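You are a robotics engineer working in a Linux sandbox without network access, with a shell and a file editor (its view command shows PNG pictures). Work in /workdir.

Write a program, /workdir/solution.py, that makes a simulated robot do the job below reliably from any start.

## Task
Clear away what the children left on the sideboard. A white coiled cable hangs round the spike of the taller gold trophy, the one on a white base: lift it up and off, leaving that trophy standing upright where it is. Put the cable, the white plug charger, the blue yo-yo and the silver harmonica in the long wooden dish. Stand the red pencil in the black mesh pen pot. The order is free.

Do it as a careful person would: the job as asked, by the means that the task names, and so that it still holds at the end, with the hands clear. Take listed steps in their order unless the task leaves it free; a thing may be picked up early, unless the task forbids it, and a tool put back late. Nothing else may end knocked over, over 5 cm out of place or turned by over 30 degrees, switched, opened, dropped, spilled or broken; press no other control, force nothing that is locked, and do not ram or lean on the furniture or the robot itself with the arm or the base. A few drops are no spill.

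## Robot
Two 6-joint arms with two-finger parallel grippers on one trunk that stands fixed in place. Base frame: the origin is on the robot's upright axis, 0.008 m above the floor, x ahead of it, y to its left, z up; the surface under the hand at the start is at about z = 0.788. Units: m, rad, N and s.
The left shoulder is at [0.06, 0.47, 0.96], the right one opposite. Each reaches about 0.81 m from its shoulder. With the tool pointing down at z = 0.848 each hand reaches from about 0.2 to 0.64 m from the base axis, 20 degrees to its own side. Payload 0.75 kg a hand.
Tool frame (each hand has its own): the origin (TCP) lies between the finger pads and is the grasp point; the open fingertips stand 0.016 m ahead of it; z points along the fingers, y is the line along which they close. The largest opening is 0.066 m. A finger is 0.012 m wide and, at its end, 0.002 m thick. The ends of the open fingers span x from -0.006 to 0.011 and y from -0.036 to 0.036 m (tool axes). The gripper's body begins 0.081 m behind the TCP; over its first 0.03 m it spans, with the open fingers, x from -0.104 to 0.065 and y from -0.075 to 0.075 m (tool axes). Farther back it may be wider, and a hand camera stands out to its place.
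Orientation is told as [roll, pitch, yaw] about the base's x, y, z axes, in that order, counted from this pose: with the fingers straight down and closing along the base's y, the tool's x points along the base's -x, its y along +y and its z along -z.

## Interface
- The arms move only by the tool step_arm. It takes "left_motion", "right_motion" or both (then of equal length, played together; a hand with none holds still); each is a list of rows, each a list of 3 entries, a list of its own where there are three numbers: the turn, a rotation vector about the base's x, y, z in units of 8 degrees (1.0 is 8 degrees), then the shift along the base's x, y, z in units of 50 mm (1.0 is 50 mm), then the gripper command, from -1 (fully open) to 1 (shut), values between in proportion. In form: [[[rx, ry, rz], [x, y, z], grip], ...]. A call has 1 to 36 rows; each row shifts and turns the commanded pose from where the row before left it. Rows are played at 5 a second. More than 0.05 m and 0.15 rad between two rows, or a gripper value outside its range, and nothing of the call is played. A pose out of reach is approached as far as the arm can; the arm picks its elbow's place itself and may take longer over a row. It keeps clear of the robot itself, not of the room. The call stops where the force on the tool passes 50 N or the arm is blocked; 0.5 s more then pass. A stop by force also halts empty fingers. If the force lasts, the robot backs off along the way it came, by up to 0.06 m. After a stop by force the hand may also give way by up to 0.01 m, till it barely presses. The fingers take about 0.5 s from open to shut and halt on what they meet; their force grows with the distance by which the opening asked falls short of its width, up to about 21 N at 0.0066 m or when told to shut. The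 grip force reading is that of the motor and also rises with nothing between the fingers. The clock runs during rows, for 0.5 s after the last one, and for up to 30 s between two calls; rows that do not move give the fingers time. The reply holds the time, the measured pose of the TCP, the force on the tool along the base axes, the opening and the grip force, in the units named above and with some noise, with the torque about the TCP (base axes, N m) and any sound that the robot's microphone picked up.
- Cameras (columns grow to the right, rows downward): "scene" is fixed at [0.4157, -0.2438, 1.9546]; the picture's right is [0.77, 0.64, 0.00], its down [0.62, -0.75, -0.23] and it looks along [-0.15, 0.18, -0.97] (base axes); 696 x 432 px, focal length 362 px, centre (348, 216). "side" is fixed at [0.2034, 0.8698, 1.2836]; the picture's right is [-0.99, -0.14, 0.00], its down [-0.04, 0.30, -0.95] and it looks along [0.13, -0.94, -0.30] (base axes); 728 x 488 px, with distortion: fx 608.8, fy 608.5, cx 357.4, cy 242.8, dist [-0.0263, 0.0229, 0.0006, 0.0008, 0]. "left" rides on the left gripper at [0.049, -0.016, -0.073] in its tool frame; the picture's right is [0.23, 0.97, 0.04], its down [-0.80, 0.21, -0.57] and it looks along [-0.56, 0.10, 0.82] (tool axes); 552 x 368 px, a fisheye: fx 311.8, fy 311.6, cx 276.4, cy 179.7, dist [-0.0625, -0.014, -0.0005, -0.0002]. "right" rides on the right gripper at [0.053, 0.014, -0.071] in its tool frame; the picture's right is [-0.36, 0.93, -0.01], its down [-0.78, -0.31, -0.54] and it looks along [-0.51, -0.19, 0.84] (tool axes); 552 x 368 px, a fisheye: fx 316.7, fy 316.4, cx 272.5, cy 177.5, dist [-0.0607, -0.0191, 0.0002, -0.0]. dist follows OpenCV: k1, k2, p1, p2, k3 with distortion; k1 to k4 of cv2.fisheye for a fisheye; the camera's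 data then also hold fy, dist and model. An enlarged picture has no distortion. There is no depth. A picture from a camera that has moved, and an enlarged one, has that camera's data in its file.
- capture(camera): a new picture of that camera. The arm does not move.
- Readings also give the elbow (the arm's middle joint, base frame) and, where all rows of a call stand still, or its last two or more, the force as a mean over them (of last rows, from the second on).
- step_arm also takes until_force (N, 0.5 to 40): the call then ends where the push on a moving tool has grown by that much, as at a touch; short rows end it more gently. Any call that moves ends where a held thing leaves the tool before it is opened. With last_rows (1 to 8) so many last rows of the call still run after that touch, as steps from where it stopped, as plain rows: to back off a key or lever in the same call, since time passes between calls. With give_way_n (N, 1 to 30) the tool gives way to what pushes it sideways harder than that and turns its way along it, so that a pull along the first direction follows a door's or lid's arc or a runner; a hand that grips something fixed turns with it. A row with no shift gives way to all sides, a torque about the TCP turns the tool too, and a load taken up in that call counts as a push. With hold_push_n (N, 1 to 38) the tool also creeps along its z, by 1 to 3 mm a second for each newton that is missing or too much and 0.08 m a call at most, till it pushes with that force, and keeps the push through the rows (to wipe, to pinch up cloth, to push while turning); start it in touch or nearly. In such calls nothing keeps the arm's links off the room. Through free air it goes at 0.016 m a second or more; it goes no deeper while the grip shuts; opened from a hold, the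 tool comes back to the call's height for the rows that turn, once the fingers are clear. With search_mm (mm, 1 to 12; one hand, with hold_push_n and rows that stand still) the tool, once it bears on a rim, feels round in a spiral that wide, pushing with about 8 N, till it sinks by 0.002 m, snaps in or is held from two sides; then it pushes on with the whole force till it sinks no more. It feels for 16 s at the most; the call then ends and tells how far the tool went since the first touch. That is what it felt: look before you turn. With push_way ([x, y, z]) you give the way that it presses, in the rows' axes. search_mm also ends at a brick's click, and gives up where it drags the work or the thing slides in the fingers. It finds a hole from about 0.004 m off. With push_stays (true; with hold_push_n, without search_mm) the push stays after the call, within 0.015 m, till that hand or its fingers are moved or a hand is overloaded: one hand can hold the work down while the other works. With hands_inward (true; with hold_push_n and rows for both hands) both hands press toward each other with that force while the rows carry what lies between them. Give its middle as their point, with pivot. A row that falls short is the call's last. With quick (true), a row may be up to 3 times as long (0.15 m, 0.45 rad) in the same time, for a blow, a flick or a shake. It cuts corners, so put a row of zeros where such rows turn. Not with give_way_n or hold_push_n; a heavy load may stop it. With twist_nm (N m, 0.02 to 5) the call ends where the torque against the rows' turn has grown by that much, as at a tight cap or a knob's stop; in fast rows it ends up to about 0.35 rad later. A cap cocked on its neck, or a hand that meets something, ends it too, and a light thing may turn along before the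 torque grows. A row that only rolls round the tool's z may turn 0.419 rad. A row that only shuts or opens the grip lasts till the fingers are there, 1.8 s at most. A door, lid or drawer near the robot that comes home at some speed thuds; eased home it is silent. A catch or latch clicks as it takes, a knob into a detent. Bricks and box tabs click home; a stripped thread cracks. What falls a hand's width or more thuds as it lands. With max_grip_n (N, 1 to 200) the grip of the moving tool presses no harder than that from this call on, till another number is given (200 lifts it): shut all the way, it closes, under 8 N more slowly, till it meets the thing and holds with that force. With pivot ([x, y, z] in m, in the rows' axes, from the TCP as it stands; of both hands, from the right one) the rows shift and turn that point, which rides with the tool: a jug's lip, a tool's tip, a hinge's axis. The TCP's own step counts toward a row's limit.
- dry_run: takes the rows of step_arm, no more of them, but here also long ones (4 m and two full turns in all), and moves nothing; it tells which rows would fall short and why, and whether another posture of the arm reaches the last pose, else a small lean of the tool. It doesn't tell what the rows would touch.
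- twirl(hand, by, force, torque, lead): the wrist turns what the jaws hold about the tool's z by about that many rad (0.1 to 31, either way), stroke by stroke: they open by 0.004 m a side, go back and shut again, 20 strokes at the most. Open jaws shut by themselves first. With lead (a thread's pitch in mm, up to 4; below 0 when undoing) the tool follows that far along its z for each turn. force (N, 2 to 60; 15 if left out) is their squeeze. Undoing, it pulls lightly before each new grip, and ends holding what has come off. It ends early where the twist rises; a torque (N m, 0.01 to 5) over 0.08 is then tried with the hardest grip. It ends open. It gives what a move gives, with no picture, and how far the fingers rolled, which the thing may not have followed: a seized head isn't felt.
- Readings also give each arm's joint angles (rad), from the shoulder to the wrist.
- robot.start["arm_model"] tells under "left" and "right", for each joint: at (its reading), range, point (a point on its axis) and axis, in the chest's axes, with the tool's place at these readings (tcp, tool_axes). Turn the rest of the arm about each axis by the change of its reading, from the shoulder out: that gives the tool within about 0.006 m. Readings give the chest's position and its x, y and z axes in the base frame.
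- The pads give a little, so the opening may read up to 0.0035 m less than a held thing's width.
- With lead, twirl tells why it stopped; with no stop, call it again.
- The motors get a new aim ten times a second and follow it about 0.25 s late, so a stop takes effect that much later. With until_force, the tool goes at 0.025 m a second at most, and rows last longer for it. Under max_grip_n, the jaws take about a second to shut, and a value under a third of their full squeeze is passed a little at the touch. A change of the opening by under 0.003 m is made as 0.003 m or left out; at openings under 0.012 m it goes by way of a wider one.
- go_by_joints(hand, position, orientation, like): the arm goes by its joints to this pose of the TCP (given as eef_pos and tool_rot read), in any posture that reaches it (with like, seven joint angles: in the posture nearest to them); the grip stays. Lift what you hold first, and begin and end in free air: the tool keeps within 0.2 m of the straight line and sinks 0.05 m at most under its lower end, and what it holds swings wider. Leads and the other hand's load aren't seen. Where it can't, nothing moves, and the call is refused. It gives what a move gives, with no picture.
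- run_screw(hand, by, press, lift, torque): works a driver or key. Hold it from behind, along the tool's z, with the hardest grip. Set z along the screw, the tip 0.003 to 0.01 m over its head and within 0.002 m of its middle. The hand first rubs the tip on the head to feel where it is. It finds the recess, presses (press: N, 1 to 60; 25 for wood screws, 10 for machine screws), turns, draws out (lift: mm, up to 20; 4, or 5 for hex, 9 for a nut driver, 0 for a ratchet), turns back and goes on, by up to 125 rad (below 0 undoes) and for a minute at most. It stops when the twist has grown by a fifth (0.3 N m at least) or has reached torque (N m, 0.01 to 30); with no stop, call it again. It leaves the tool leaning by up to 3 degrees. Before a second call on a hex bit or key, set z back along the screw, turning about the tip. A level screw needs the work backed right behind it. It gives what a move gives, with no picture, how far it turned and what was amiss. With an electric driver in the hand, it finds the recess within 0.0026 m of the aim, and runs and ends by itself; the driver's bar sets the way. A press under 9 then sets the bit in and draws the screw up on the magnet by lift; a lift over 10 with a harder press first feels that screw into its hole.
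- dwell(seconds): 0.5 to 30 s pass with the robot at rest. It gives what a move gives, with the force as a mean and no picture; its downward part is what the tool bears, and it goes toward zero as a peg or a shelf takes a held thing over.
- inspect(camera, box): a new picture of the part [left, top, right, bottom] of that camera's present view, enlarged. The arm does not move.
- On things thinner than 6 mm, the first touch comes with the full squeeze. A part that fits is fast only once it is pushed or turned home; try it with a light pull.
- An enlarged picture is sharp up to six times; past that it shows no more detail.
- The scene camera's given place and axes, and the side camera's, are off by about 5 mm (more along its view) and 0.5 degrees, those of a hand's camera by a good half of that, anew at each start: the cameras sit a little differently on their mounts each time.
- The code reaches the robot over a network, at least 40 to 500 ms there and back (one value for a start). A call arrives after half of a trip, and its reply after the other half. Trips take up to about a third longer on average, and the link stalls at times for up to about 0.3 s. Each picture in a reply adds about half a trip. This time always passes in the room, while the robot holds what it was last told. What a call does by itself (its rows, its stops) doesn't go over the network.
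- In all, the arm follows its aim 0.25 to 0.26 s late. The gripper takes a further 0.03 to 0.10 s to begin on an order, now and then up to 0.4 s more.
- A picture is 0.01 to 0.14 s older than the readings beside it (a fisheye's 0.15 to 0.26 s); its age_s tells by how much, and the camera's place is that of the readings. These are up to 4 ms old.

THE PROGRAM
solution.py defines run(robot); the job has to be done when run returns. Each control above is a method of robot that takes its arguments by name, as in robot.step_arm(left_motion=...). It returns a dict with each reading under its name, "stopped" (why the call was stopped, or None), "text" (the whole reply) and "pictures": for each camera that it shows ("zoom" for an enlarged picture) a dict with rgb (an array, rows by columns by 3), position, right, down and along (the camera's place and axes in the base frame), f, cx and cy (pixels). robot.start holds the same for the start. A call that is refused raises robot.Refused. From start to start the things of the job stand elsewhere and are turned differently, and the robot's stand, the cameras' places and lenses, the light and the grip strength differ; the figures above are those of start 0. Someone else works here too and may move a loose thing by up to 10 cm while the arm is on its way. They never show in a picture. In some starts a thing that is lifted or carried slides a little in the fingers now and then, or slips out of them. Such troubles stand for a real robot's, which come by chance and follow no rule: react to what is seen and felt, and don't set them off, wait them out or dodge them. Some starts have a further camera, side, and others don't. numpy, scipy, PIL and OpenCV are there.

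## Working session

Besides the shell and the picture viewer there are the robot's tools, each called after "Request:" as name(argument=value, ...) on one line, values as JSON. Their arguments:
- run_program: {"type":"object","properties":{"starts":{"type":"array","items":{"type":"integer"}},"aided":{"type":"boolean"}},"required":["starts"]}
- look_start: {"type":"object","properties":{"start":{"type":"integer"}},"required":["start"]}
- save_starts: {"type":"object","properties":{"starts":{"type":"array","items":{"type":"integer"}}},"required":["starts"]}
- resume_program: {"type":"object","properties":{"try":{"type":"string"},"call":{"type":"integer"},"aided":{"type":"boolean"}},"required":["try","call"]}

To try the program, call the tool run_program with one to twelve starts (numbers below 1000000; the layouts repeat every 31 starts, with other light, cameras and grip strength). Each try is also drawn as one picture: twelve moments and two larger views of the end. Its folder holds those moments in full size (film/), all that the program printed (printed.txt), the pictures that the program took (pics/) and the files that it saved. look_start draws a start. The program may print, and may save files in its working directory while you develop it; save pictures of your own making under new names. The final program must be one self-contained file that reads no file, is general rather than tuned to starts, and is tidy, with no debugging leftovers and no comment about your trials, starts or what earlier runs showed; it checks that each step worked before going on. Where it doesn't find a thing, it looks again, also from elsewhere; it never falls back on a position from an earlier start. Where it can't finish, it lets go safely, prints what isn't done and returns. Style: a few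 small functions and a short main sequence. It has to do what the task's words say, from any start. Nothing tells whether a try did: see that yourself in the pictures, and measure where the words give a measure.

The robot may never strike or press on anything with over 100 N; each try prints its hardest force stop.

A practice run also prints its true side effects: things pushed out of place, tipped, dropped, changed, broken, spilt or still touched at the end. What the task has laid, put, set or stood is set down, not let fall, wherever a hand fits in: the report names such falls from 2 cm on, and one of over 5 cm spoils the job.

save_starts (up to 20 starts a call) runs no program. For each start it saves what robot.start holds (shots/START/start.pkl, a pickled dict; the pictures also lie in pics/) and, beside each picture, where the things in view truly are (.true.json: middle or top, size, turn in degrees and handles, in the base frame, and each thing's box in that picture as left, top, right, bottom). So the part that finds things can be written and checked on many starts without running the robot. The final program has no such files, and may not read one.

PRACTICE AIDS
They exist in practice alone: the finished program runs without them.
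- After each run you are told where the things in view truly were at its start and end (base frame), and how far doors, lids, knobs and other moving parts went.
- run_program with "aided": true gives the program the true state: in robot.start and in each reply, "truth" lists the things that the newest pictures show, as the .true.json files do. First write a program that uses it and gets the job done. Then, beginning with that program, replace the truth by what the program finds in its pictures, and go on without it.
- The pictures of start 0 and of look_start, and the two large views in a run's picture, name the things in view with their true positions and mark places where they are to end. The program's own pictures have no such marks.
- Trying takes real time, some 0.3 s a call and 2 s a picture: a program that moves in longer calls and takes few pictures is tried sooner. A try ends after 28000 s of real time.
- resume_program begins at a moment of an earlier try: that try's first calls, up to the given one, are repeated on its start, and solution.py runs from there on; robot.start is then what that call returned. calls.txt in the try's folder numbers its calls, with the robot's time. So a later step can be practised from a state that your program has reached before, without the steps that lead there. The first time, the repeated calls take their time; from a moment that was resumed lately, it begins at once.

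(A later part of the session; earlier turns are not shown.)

View /workdir/view/m2.png

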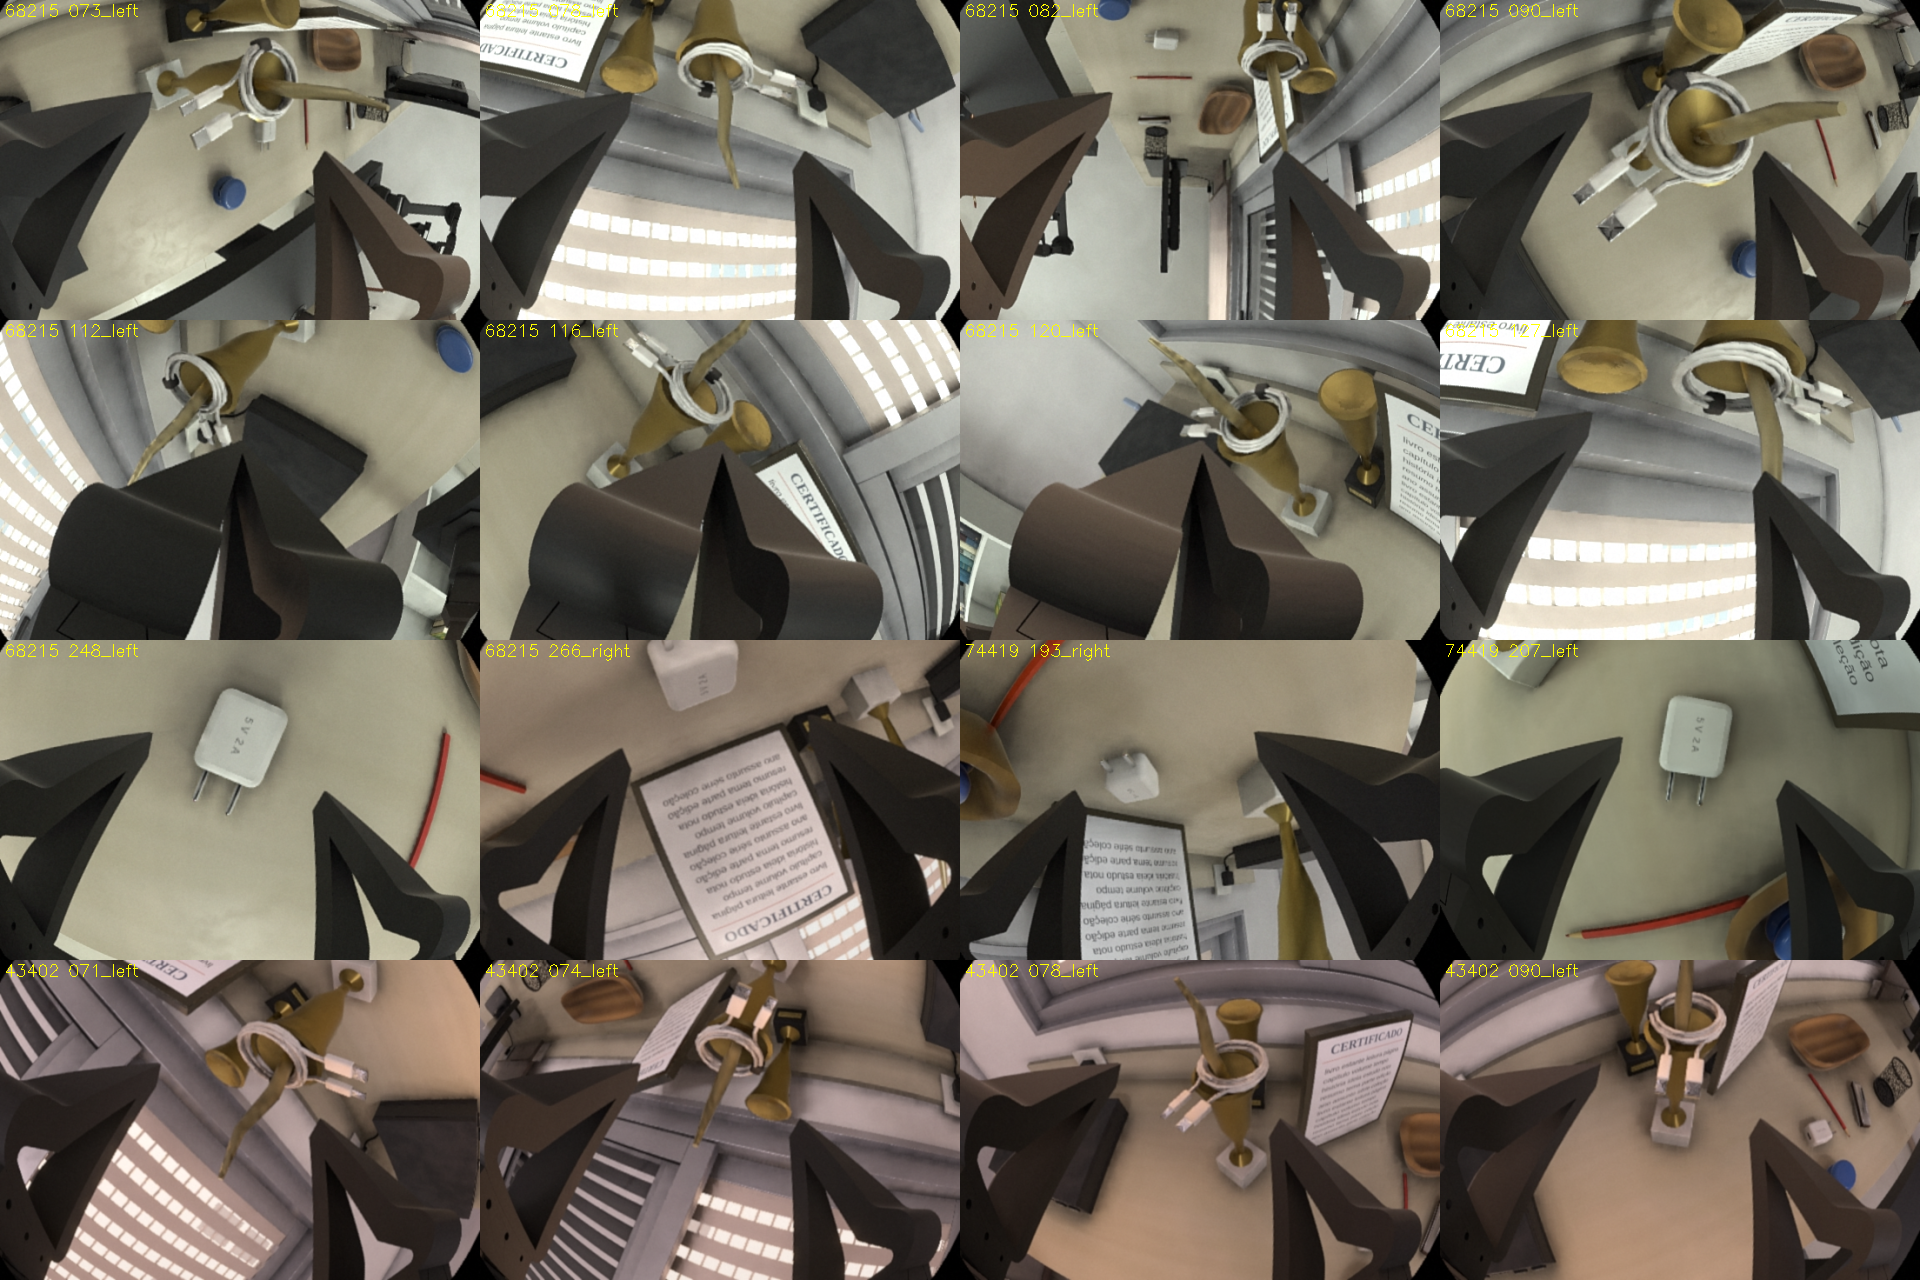

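View /workdir/runs/018_start68215/film/08_524s.png

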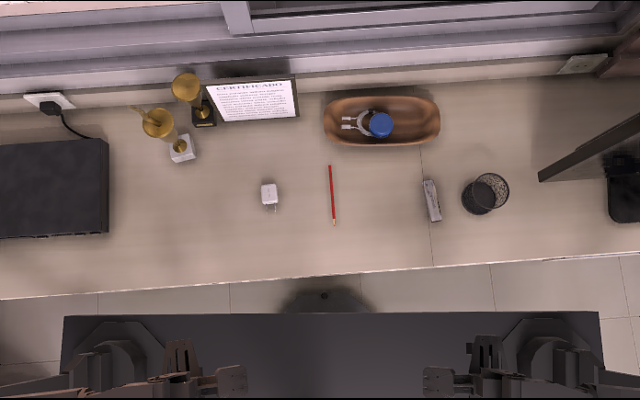

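```bash
cd /workdir/dev; cat indish.py; cat logs.py; for p in 014 015 017; do python3 indish.py $p; done; cat ../src/z_dev.py
```

```text
from logs import *
for run in [r for p in sys.argv[1:] for r in runs(p)]:
    log=getlog(run); T=truth_at(log,len(log)); SN=snaps(run); room,_=restore(log,SN[-1],False); d=T[N['dish']]; A=room.things['dish'].axes; z=d['foot_top_z'][0]
    line='%-8s dish %s sc %.2f'%(run[4:],(np.array(d['size'])*1e3).round(),room.things['dish'].scale)
    for n in list(sol.JOBS)[:4]:
        o=T[N[n]]; line+=' |%s %s z %.0f %s'%(n[:3],((np.array(o['centre'])-d['centre'])@A*1e3)[:2].round(),(o['centre'][2]-z)*1e3,((np.array(o.get('foot_top_z',[]))-z)*1e3).round())
    print(line)
import pickle,glob,sys,time,cv2,numpy as np
import sol
from draw import *
from mont import montage
np.set_printoptions(precision=1,suppress=True,linewidth=200)
N={'dish':'carved wooden dish','pen pot':'pen pot','cable':'coiled cable','trophy':'trophy','yo-yo':'yo-yo','pencil':'coloured pencil','harmonica':'harmonica','charger':'plug charger'}
def unpack(r):
    if r.get('pictures'): r=dict(r,pictures={k:dict(p,rgb=cv2.imdecode(p['rgb'],1)) for k,p in r['pictures'].items()})
    return r
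def getlog(run): return pickle.load(open(glob.glob(f'/workdir/runs/{run}/**/log.pkl',recursive=True)[0],'rb'))
def truth_at(log,i):
    T={}
    for _,_,r in log[:i+1]:
        for o in r.get('truth') or []: T['small trophy' if o['name']=='trophy' and o['size'][2]<.25 else o['name']]=o
    return T
class End(Exception): pass
class Replay:
    """strict: plays the log in order"""
    class Refused(Exception): pass
    def __init__(s,log,i=0): s.log=log; s.start=unpack(log[0][2]); s.i=i
    def __getattr__(s,name):
        def call(**kw):
            if name=='inspect' and s.log[s.i+1][0]!='inspect': return unpack(s.log[s.i][2])
            s.i+=1
            if s.i>=len(s.log) or s.log[s.i][0]!=name: raise End(s.i,name)
            return unpack(s.log[s.i][2])
        return call
def surveys(log): return [i for i,(n,k,r) in enumerate(log) if n=='capture' and k['camera']=='scene' and i+1<len(log) and log[i+1][0]=='inspect']
def handshots(log,side=None): return [i for i,(n,k,r) in enumerate(log) if n=='capture' and k['camera'] in ((side,) if side else ('left','right'))]
def survey(room,i):
    log=room.robot.log; j=i+1
    while j<len(log) and log[j][0]=='inspect': j+=1
    parts=[unpack(log[k][2])['pictures']['zoom'] for k in range(i+1,j)]
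    op=sol.overhead_picture; sol.overhead_picture=lambda w,p,t:op(w,parts,t)
    room.robot.i=i-1; room.survey(); sol.overhead_picture=op
def handview(room,arm,i):
    room.robot.i=i-2; return arm.look(room)
def setup(run):
    log=getlog(run); rb=Replay(log); room=sol.Room(rb); arms=[sol.Arm(rb,'left'),sol.Arm(rb,'right')]
    survey(room,surveys(log)[0]); return log,room,arms
def roompic(room):
    v=room.view; im=overlay(v,room.things.values(),mask=False)
    for k,col in((2,(255,255,0)),(20,(255,0,255))):
        for p in v.pixels(sol.SPACE[:,:,0][room.clutter[:,:,k]<0]+sol.UP*room.table): cv2.circle(im,(int(p[0])+k//8,int(p[1])),1,col,-1)
    y=np.array([-.7,.7]); e=v.pixels(sol.vectors(room.edge[0]+room.edge[1]*y,y,room.table)).astype(int); cv2.line(im,tuple(e[0]),tuple(e[1]),(0,0,255),1)
    return im[150:790,100:1350]
from scipy import ndimage
def snaps(run): return pickle.load(open(f'/workdir/runs/{run}/snap.pkl','rb'))
def thing(t): return sol.Thing(t[0],sol.STANDING_PENCIL if t[1]<0 else sol.SHAPES[t[0]][t[1]],t[2].copy(),t[3])
def sceneview(room,i,arm=None):
    log=room.robot.log; j=i+1
    while j<len(log) and log[j][0]=='inspect': j+=1
    parts=[unpack(log[k][2])['pictures']['zoom'] for k in range(i+1,j)]
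    op=sol.overhead_picture; sol.overhead_picture=lambda w,p,t:op(w,parts,t)
    room.robot.i=i-1; v=room.scene_view(False,arm); sol.overhead_picture=op; return v
def restore(log,sn,view=True):
    rb=Replay(log); room=sol.Room(rb); arms=[sol.Arm(rb,'left'),sol.Arm(rb,'right')]
    room.errors=sn['errors']; room.edge=sn['edge']; room.things={t[0]:thing(t) for t in sn['things']}; room.may_hang,_=sn['flags']
    for a,e in zip(arms,sn['arms']): a.errors=e
    c=np.unpackbits(sn['clutter'])[:sol.SPACE[...,0].size].reshape(sol.SPACE.shape[:3]); room.clutter=sol.VOXEL*(ndimage.distance_transform_edt(c==0)-.5)
    if view: room.view=sceneview(room,[i for i in surveys(log) if i<=sn['n']][-1])
    return room,arms
def crop(view,things,X,half,size=360,mask=True):
    c=view.pixels(np.array(X)); d=np.linalg.norm(view.locate()[0]-X); h=half*view.picture['f']/d; k=size/2/h
    im=overlay(view,things,k,mask); return cv2.getRectSubPix(im,(size,size),tuple(map(float,c*k)))
def runs(pre): return sorted((p.split('/')[-2] for p in glob.glob(f'/workdir/runs/{pre}*/snap.pkl')),key=lambda r:(r[:3],int(r.split('start')[1])))
def choice(ch): return np.delete(ch,4) if len(ch)==17 else ch.copy()
start125 dish [304. 138.  48.] sc 1.01 |cab [-14.  -2.] z 16 [ 9. 23.] |yo- [79. 10.] z 26 [ 9. 43.] |cha [-90.   5.] z 26 [ 9. 43.] |har [-32.  -4.] z 40 [21. 58.]
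start126 dish [285. 129.  45.] sc 0.95 |cab [-14.  -3.] z 15 [ 8. 22.] |yo- [73.  2.] z 28 [ 8. 47.] |cha [-74.   0.] z 33 [16. 49.] |har [-7.  3.] z 32 [22. 42.]
start129 dish [302. 137.  48.] sc 1.01 |cab [-5.  3.] z 16 [ 9. 23.] |yo- [79. -2.] z 28 [ 9. 47.] |cha [-83.  -6.] z 21 [ 9. 33.] |har [13.  2.] z 34 [23. 45.]
start134 dish [297. 135.  47.] sc 0.99 |cab [-11.   1.] z 16 [ 9. 23.] |yo- [79.  4.] z 26 [ 9. 43.] |cha [-78.  -6.] z 32 [ 8. 55.] |har [ 14. -18.] z 30 [ 9. 52.]
start135 dish [319. 145.  51.] sc 1.07 |cab [-9. -5.] z 17 [10. 25.] |yo- [83.  8.] z 27 [10. 44.] |cha [-95.   4.] z 25 [10. 41.] |har [-29. -11.] z 39 [23. 55.]
start138 dish [323. 147.  51.] sc 1.08 |cab [-12.  -4.] z 17 [ 9. 25.] |yo- [88. -0.] z 26 [ 9. 43.] |cha [-91.  -4.] z 21 [ 9. 33.] |har [-33.  -0.] z 35 [25. 45.]
start139 dish [281. 127.  45.] sc 0.95 |cab [-30.  -2.] z 15 [ 8. 21.] |yo- [70. -1.] z 26 [ 8. 43.] |cha [-84.   5.] z 33 [21. 45.] |har [-30.  -8.] z 40 [14. 67.]
start140 dish [281. 127.  45.] sc 0.94 |cab [-8.  1.] z 15 [ 8. 21.] |yo- [71. -0.] z 27 [ 8. 47.] |cha [-65.  -5.] z 21 [ 8. 34.] |har [12. -1.] z 32 [21. 42.]
start143 dish [279. 126.  44.] sc 0.93 |cab [-4. -7.] z 15 [ 8. 21.] |yo- [74. -3.] z 27 [ 8. 46.] |cha [-79.   3.] z 23 [ 7. 39.] |har [13. -3.] z 31 [21. 41.]
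start144 dish [281. 127.  45.] sc 0.94 |cab [ 28. -10.] z 15 [ 8. 21.] |yo- [73.  9.] z 32 [ 5. 58.] |cha [-74.   6.] z 21 [ 8. 34.] |har [ 9. -2.] z 32 [21. 43.]
start148 dish [309. 140.  49.] sc 1.03 |cab [-15.  -5.] z 16 [ 9. 23.] |yo- [80.  9.] z 28 [ 9. 47.] |cha [-91.  -1.] z 25 [ 9. 42.] |har [-21.  -9.] z 38 [19. 56.]
start151 dish [286. 130.  46.] sc 0.96 |cab [-7. -4.] z 15 [ 9. 22.] |yo- [73. -1.] z 26 [ 9. 43.] |cha [-79.  -7.] z 23 [ 6. 41.] |har [-18.  -4.] z 32 [22. 43.]
start136 dish [302. 137.  48.] sc 1.01 |cab [-13.   1.] z 15 [] |yo- [77. -5.] z 28 [ 9. 47.] |cha [-84.   3.] z 22 [ 9. 34.] |har [-25.  -3.] z 33 [23. 44.]
start137 dish [305. 138.  49.] sc 1.03 |cab [-0. -4.] z 15 [] |yo- [83.  2.] z 27 [ 9. 45.] |cha [-83.   5.] z 22 [ 9. 35.] |har [17. -7.] z 33 [23. 43.]
start146 dish [304. 138.  48.] sc 1.02 |cab [-23.  -4.] z 15 [] |yo- [ 78. -11.] z 27 [ 9. 44.] |cha [-81.  -0.] z 33 [19. 47.] |har [-32.  -5.] z 40 [16. 64.]
start147 dish [309. 140.  49.] sc 1.04 |cab [-13.   2.] z 15 [] |yo- [81. -8.] z 26 [ 9. 42.] |cha [-77.  -4.] z 24 [ 9. 39.] |har [-22.  -1.] z 34 [23. 44.]
start149 dish [311. 141.  50.] sc 1.04 |cab [-22.  -5.] z 15 [] |yo- [80. -0.] z 26 [ 9. 43.] |cha [-100.    2.] z 30 [ 9. 52.] |har [-36.  -6.] z 34 [24. 44.]
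start153 dish [323. 147.  51.] sc 1.08 |cab [-1. -0.] z 17 [10. 25.] |yo- [85.  3.] z 28 [10. 47.] |cha [-89.   3.] z 21 [10. 33.] |har [19.  7.] z 36 [25. 47.]
start154 dish [288. 130.  46.] sc 0.97 |cab [-8. -6.] z 15 [ 8. 22.] |yo- [76. -3.] z 26 [ 8. 43.] |cha [-77.   1.] z 24 [ 6. 43.] |har [-11. -14.] z 37 [16. 58.]
start50001 dish [323. 147.  51.] sc 1.08 |cab [-9. -2.] z 17 [10. 25.] |yo- [88.  5.] z 28 [10. 47.] |cha [-89.  11.] z 25 [10. 41.] |har [13.  1.] z 36 [25. 47.]
start271828 dish [281. 127.  45.] sc 0.93 |cab [-18.   0.] z 15 [ 8. 21.] |yo- [71. -4.] z 27 [ 8. 46.] |cha [-83.  -5.] z 27 [ 7. 47.] |har [-35.  -1.] z 32 [21. 43.]
start314159 dish [302. 137.  48.] sc 1.01 |cab [-7.  2.] z 16 [ 9. 23.] |yo- [78.  1.] z 28 [ 9. 47.] |cha [-87.  -6.] z 24 [ 8. 40.] |har [15.  3.] z 34 [23. 45.]
start777777 dish [281. 127.  45.] sc 0.94 |cab [0. 0.] z 14 [] |yo- [73.  5.] z 26 [ 9. 43.] |cha [-65.   4.] z 20 [ 9. 32.] |har [9. 1.] z 32 [22. 42.]
start999001 dish [321. 146.  51.] sc 1.08 |cab [27. -7.] z 18 [] |yo- [92. -1.] z 38 [ 2. 73.] |cha [-93.  -5.] z 22 [10. 33.] |har [ 37. 218.] z 10 [ 0. 20.]
start3103 dish [310. 141.  49.] sc 1.05 |cab [ 2. -5.] z 16 [] |yo- [83.  1.] z 27 [10. 45.] |cha [-79.  -2.] z 21 [10. 33.] |har [19. -9.] z 34 [24. 44.]
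start6200 dish [277. 126.  44.] sc 0.93 |cab [-1. -0.] z 14 [] |yo- [72. -1.] z 26 [ 9. 43.] |cha [-75.  -4.] z 20 [ 9. 31.] |har [12.  2.] z 33 [22. 44.]
start9306 dish [290. 132.  46.] sc 0.97 |cab [-24.  -8.] z 14 [] |yo- [70.  2.] z 25 [ 8. 42.] |cha [-89.  -1.] z 25 [ 8. 43.] |har [-39.  -3.] z 32 [22. 43.]
start12409 dish [293. 133.  47.] sc 0.98 |cab [ 1. -3.] z 14 [] |yo- [76.  2.] z 27 [ 8. 45.] |cha [-78.   5.] z 20 [ 8. 33.] |har [15. -5.] z 32 [22. 42.]
start15510 dish [297. 135.  47.] sc 0.99 |cab [-6. -1.] z 16 [ 9. 23.] |yo- [77.  8.] z 26 [ 9. 43.] |cha [-95.   3.] z 31 [ 9. 54.] |har [13.  3.] z 33 [23. 43.]
start18611 dish [319. 145.  51.] sc 1.06 |cab [-3.  0.] z 17 [10. 25.] |yo- [84.  3.] z 27 [10. 44.] |cha [-81.  -2.] z 21 [10. 32.] |har [26. -5.] z 35 [25. 46.]
start21717 dish [304. 138.  48.] sc 1.02 |cab [-29.  -2.] z 15 [] |yo- [77. -4.] z 26 [ 9. 43.] |cha [-78.  -6.] z 40 [16. 64.] |har [-2. -6.] z 38 [ 9. 66.]
start24818 dish [281. 127.  45.] sc 0.94 |cab [ 1. -2.] z 14 [] |yo- [71.  8.] z 26 [ 9. 43.] |cha [-59. -14.] z 20 [ 9. 32.] |har [13. -0.] z 32 [22. 42.]
start27921 dish [288. 131.  46.] sc 0.96 |cab [-0. -5.] z 14 [] |yo- [73.  2.] z 28 [ 9. 48.] |cha [-80.  -3.] z 22 [ 9. 35.] |har [12. -1.] z 33 [22. 45.]
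start31024 dish [309. 140.  49.] sc 1.04 |cab [-9. -3.] z 16 [ 9. 23.] |yo- [82.  2.] z 28 [ 9. 47.] |cha [-92.   6.] z 27 [ 8. 46.] |har [-20.  -8.] z 39 [20. 58.]
start34127 dish [286. 130.  46.] sc 0.95 |cab [-11.  -3.] z 15 [ 9. 22.] |yo- [72. -1.] z 26 [ 9. 43.] |cha [-93.  -8.] z 32 [ 8. 55.] |har [-25.  -1.] z 32 [22. 43.]
start37228 dish [291. 132.  46.] sc 0.98 |cab [-2. -5.] z 14 [] |yo- [75. -3.] z 27 [ 8. 45.] |cha [-87.   5.] z 26 [ 8. 44.] |har [14. -5.] z 33 [22. 44.]


# ================================================================ DEV ONLY
import pickle as _pickle, time as _time, traceback as _tb
np.set_printoptions(precision=1, suppress=True, linewidth=200)
_N={'dish':'carved wooden dish','pen pot':'pen pot','cable':'coiled cable','trophy':'trophy','yo-yo':'yo-yo','pencil':'coloured pencil','harmonica':'harmonica','charger':'plug charger'}
_TRUTH={}; _NOTES=[]; _STATE={'n':0,'t':0}
def _see(r):
    for o in r.get('truth') or []:
        _TRUTH['small trophy' if o['name']=='trophy' and o['size'][2]<.25 else o['name']]=o
def note(*a):
    _NOTES.append('[%d %.1f] '%(_STATE['n'],_STATE['t'])+' '.join(str(x) for x in a))
class _Logged:
    def __init__(s,robot):
        s._r=robot; s.start=robot.start; s.Refused=robot.Refused; s.log=[('start',{},s._pack(robot.start))]; _see(robot.start)
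    def _pack(s,r):
        r=dict(r)
        if r.get('pictures'):
            r['pictures']={k:dict(p,rgb=cv2.imencode('.png',p['rgb'],[cv2.IMWRITE_PNG_COMPRESSION,1])[1]) for k,p in r['pictures'].items()}
        return r
    def __getattr__(s,name):
        def call(**kw):
            r=getattr(s._r,name)(**kw); s.log.append((name,kw,s._pack(r))); _see(r)
            _STATE['n']+=1; _STATE['t']=r.get('t',_STATE['t'])
            if r.get('stopped') or 'reach' in r['text']: note('STOP',r.get('stopped'),[l for l in r['text'].split('\n') if 'reach' in l])
            return r
        return call
def report(room,arms):
    if not _TRUTH: return
    line='table %.1f'%((room.table-_TRUTH['carved wooden dish']['foot_top_z'][0])*1e3)
    for n,t in room.things.items():
        if _N[n] in _TRUTH:
            c=t.origin+t.axes[:,0]*{'pencil':.008,'charger':.007}.get(n,0)
            line+=' |%s %.2f %.0f %.0f'%(n[:3],t.score,*(c[:2]-_TRUTH[_N[n]]['centre'][:2])*1e3)
    print(line)
    for a in arms: print(a.side,np.degrees(a.errors[:6]),a.errors[6:12]*1e3,np.degrees(a.errors[12:]))
def _trace(name,show):
    f=globals().get(name)
    if f is None: return
    def g(*a,**k):
        t0=_time.process_time(); r=f(*a,**k); note(name,show(r,*a,**k),'cpu %.1f'%(_time.process_time()-t0)); return r
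    globals()[name]=g
_trace('route',lambda r,room,arm,*a,**k:(arm.side,None if r is None else len(r)))
_trace('adjust',lambda r,room,arms,seen,t:(len(seen),round(r*1e3,2)))
_trace('plan',lambda m,*a,**k:'%s %s %s %.1f'%(m.arm.side,m.thing.name,m.goal,m.cost))
for _n in('pick_up','set_down','look_for','study_trophy','calibrate','hangs_straight'): _trace(_n,lambda r,*a,**k:r)
_SNAP=[]; _ARMS=[]
def _th(t): return (t.name,-1 if t.shape is STANDING_PENCIL else SHAPES[t.name].index(t.shape),t.pose.copy(),t.score)
def _snap(tag,room,**k):
    _SNAP.append(dict(tag=tag,n=_STATE['n'],errors=room.errors.copy(),edge=room.edge.copy(),things=[_th(t) for t in room.things.values()],arms=[a.errors.copy() for a in _ARMS],flags=(room.may_hang,0),clutter=np.packbits(room.clutter<0),**k))
def _method(cls,name,after):
    f=getattr(cls,name)
    def g(s,*a,**k):
        r=f(s,*a,**k); after(r,s,*a,**k); return r
    setattr(cls,name,g)
def _state(room):
    line=''
    for n in SHAPES:
        t=room.things.get(n)
        if t is None: line+=' |%s NONE'%n; continue
        line+=' |%s%s %.2f'%(n[:4],'*' if n in JOBS and room.is_done(n) else '',t.score)
        if _N[n] in _TRUTH: line+=' %.0f %.0f'%tuple(((t.origin+t.axes[:,0]*{'pencil':.008,'charger':.007}.get(n,0))[:2]-_TRUTH[_N[n]]['centre'][:2])*1e3)
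    return line
_method(Arm,'__init__',lambda r,s,*a:_ARMS.append(s))
_method(Room,'survey',lambda r,s:(note('SURVEY',_state(s)),_snap('survey',s)))
_method(Room,'still_there',lambda r,s,n,a:(note('still_there',n,r),_snap('still',s)))
_method(Room,'missed',lambda r,s,t:note('MISSED',t.name))
_method(Arm,'slide',lambda r,s,p,R,**k:note('  slide',r,(s.place-p)*1e3,np.array(s.reply[s.side+'_wrist_force']),'w %.1f'%(s.width*1e3)))
_method(Arm,'grip',lambda r,s,o:note('  grip %.1f -> %.1f'%(o*1e3,s.width*1e3)))
_co=carry_out; _SUM=[]
def carry_out(room,arms,move):
    t=move.thing; note('MOVE',move.arm.side,t.name,move.goal,'%.1f'%move.cost,np.round(move.choice,2).tolist())
    _snap('move',room,move=(move.arm.side,_th(t),move.goal,move.choice.copy(),move.cost))
    r=_co(room,arms,move); note('END',r,'hover fix',(move.thing.origin-t.origin)*1e3,'%.2f'%move.thing.score); _snap('end',room,seen=_th(move.thing))
    _SUM.append('%s:%s>%s%s'%(move.arm.side[0],t.name[:3],move.goal[:3],'' if r else ' FAIL')); return r
_pu=pick_up
def pick_up(room,move):
    r=_pu(room,move)
    if r and room.hangs(move.thing):
        move.arm.look(room); c=_TRUTH.get('coiled cable'); t=_TRUTH.get('trophy')
        if c and t: note('LIFTED centre over tip',(np.array(c['centre'])-[*t['centre'][:2],t['foot_top_z'][1]])*1e3)
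    return r
_nm=next_move; _CNT=[0]
def next_move(room,arms,name,k):
    _CNT[0]+=1
    if _CNT[0]>13: raise Exception('dev cap')
    m=_nm(room,arms,name,k)
    if not m: _SUM.append('NOPLAN:'+name[:3]); _snap('noplan',room,name=name)
    return m
_run=run
def run(robot):
    rb=_Logged(robot)
    try: _run(rb)
    except Exception: print(_tb.format_exc()[-500:])
    print(' '.join(_SUM)); _pickle.dump(_SNAP,open('snap.pkl','wb')); _pickle.dump(rb.log,open('log.pkl','wb')); open('notes.txt','w').write('\n'.join(_NOTES)+'\n')
```

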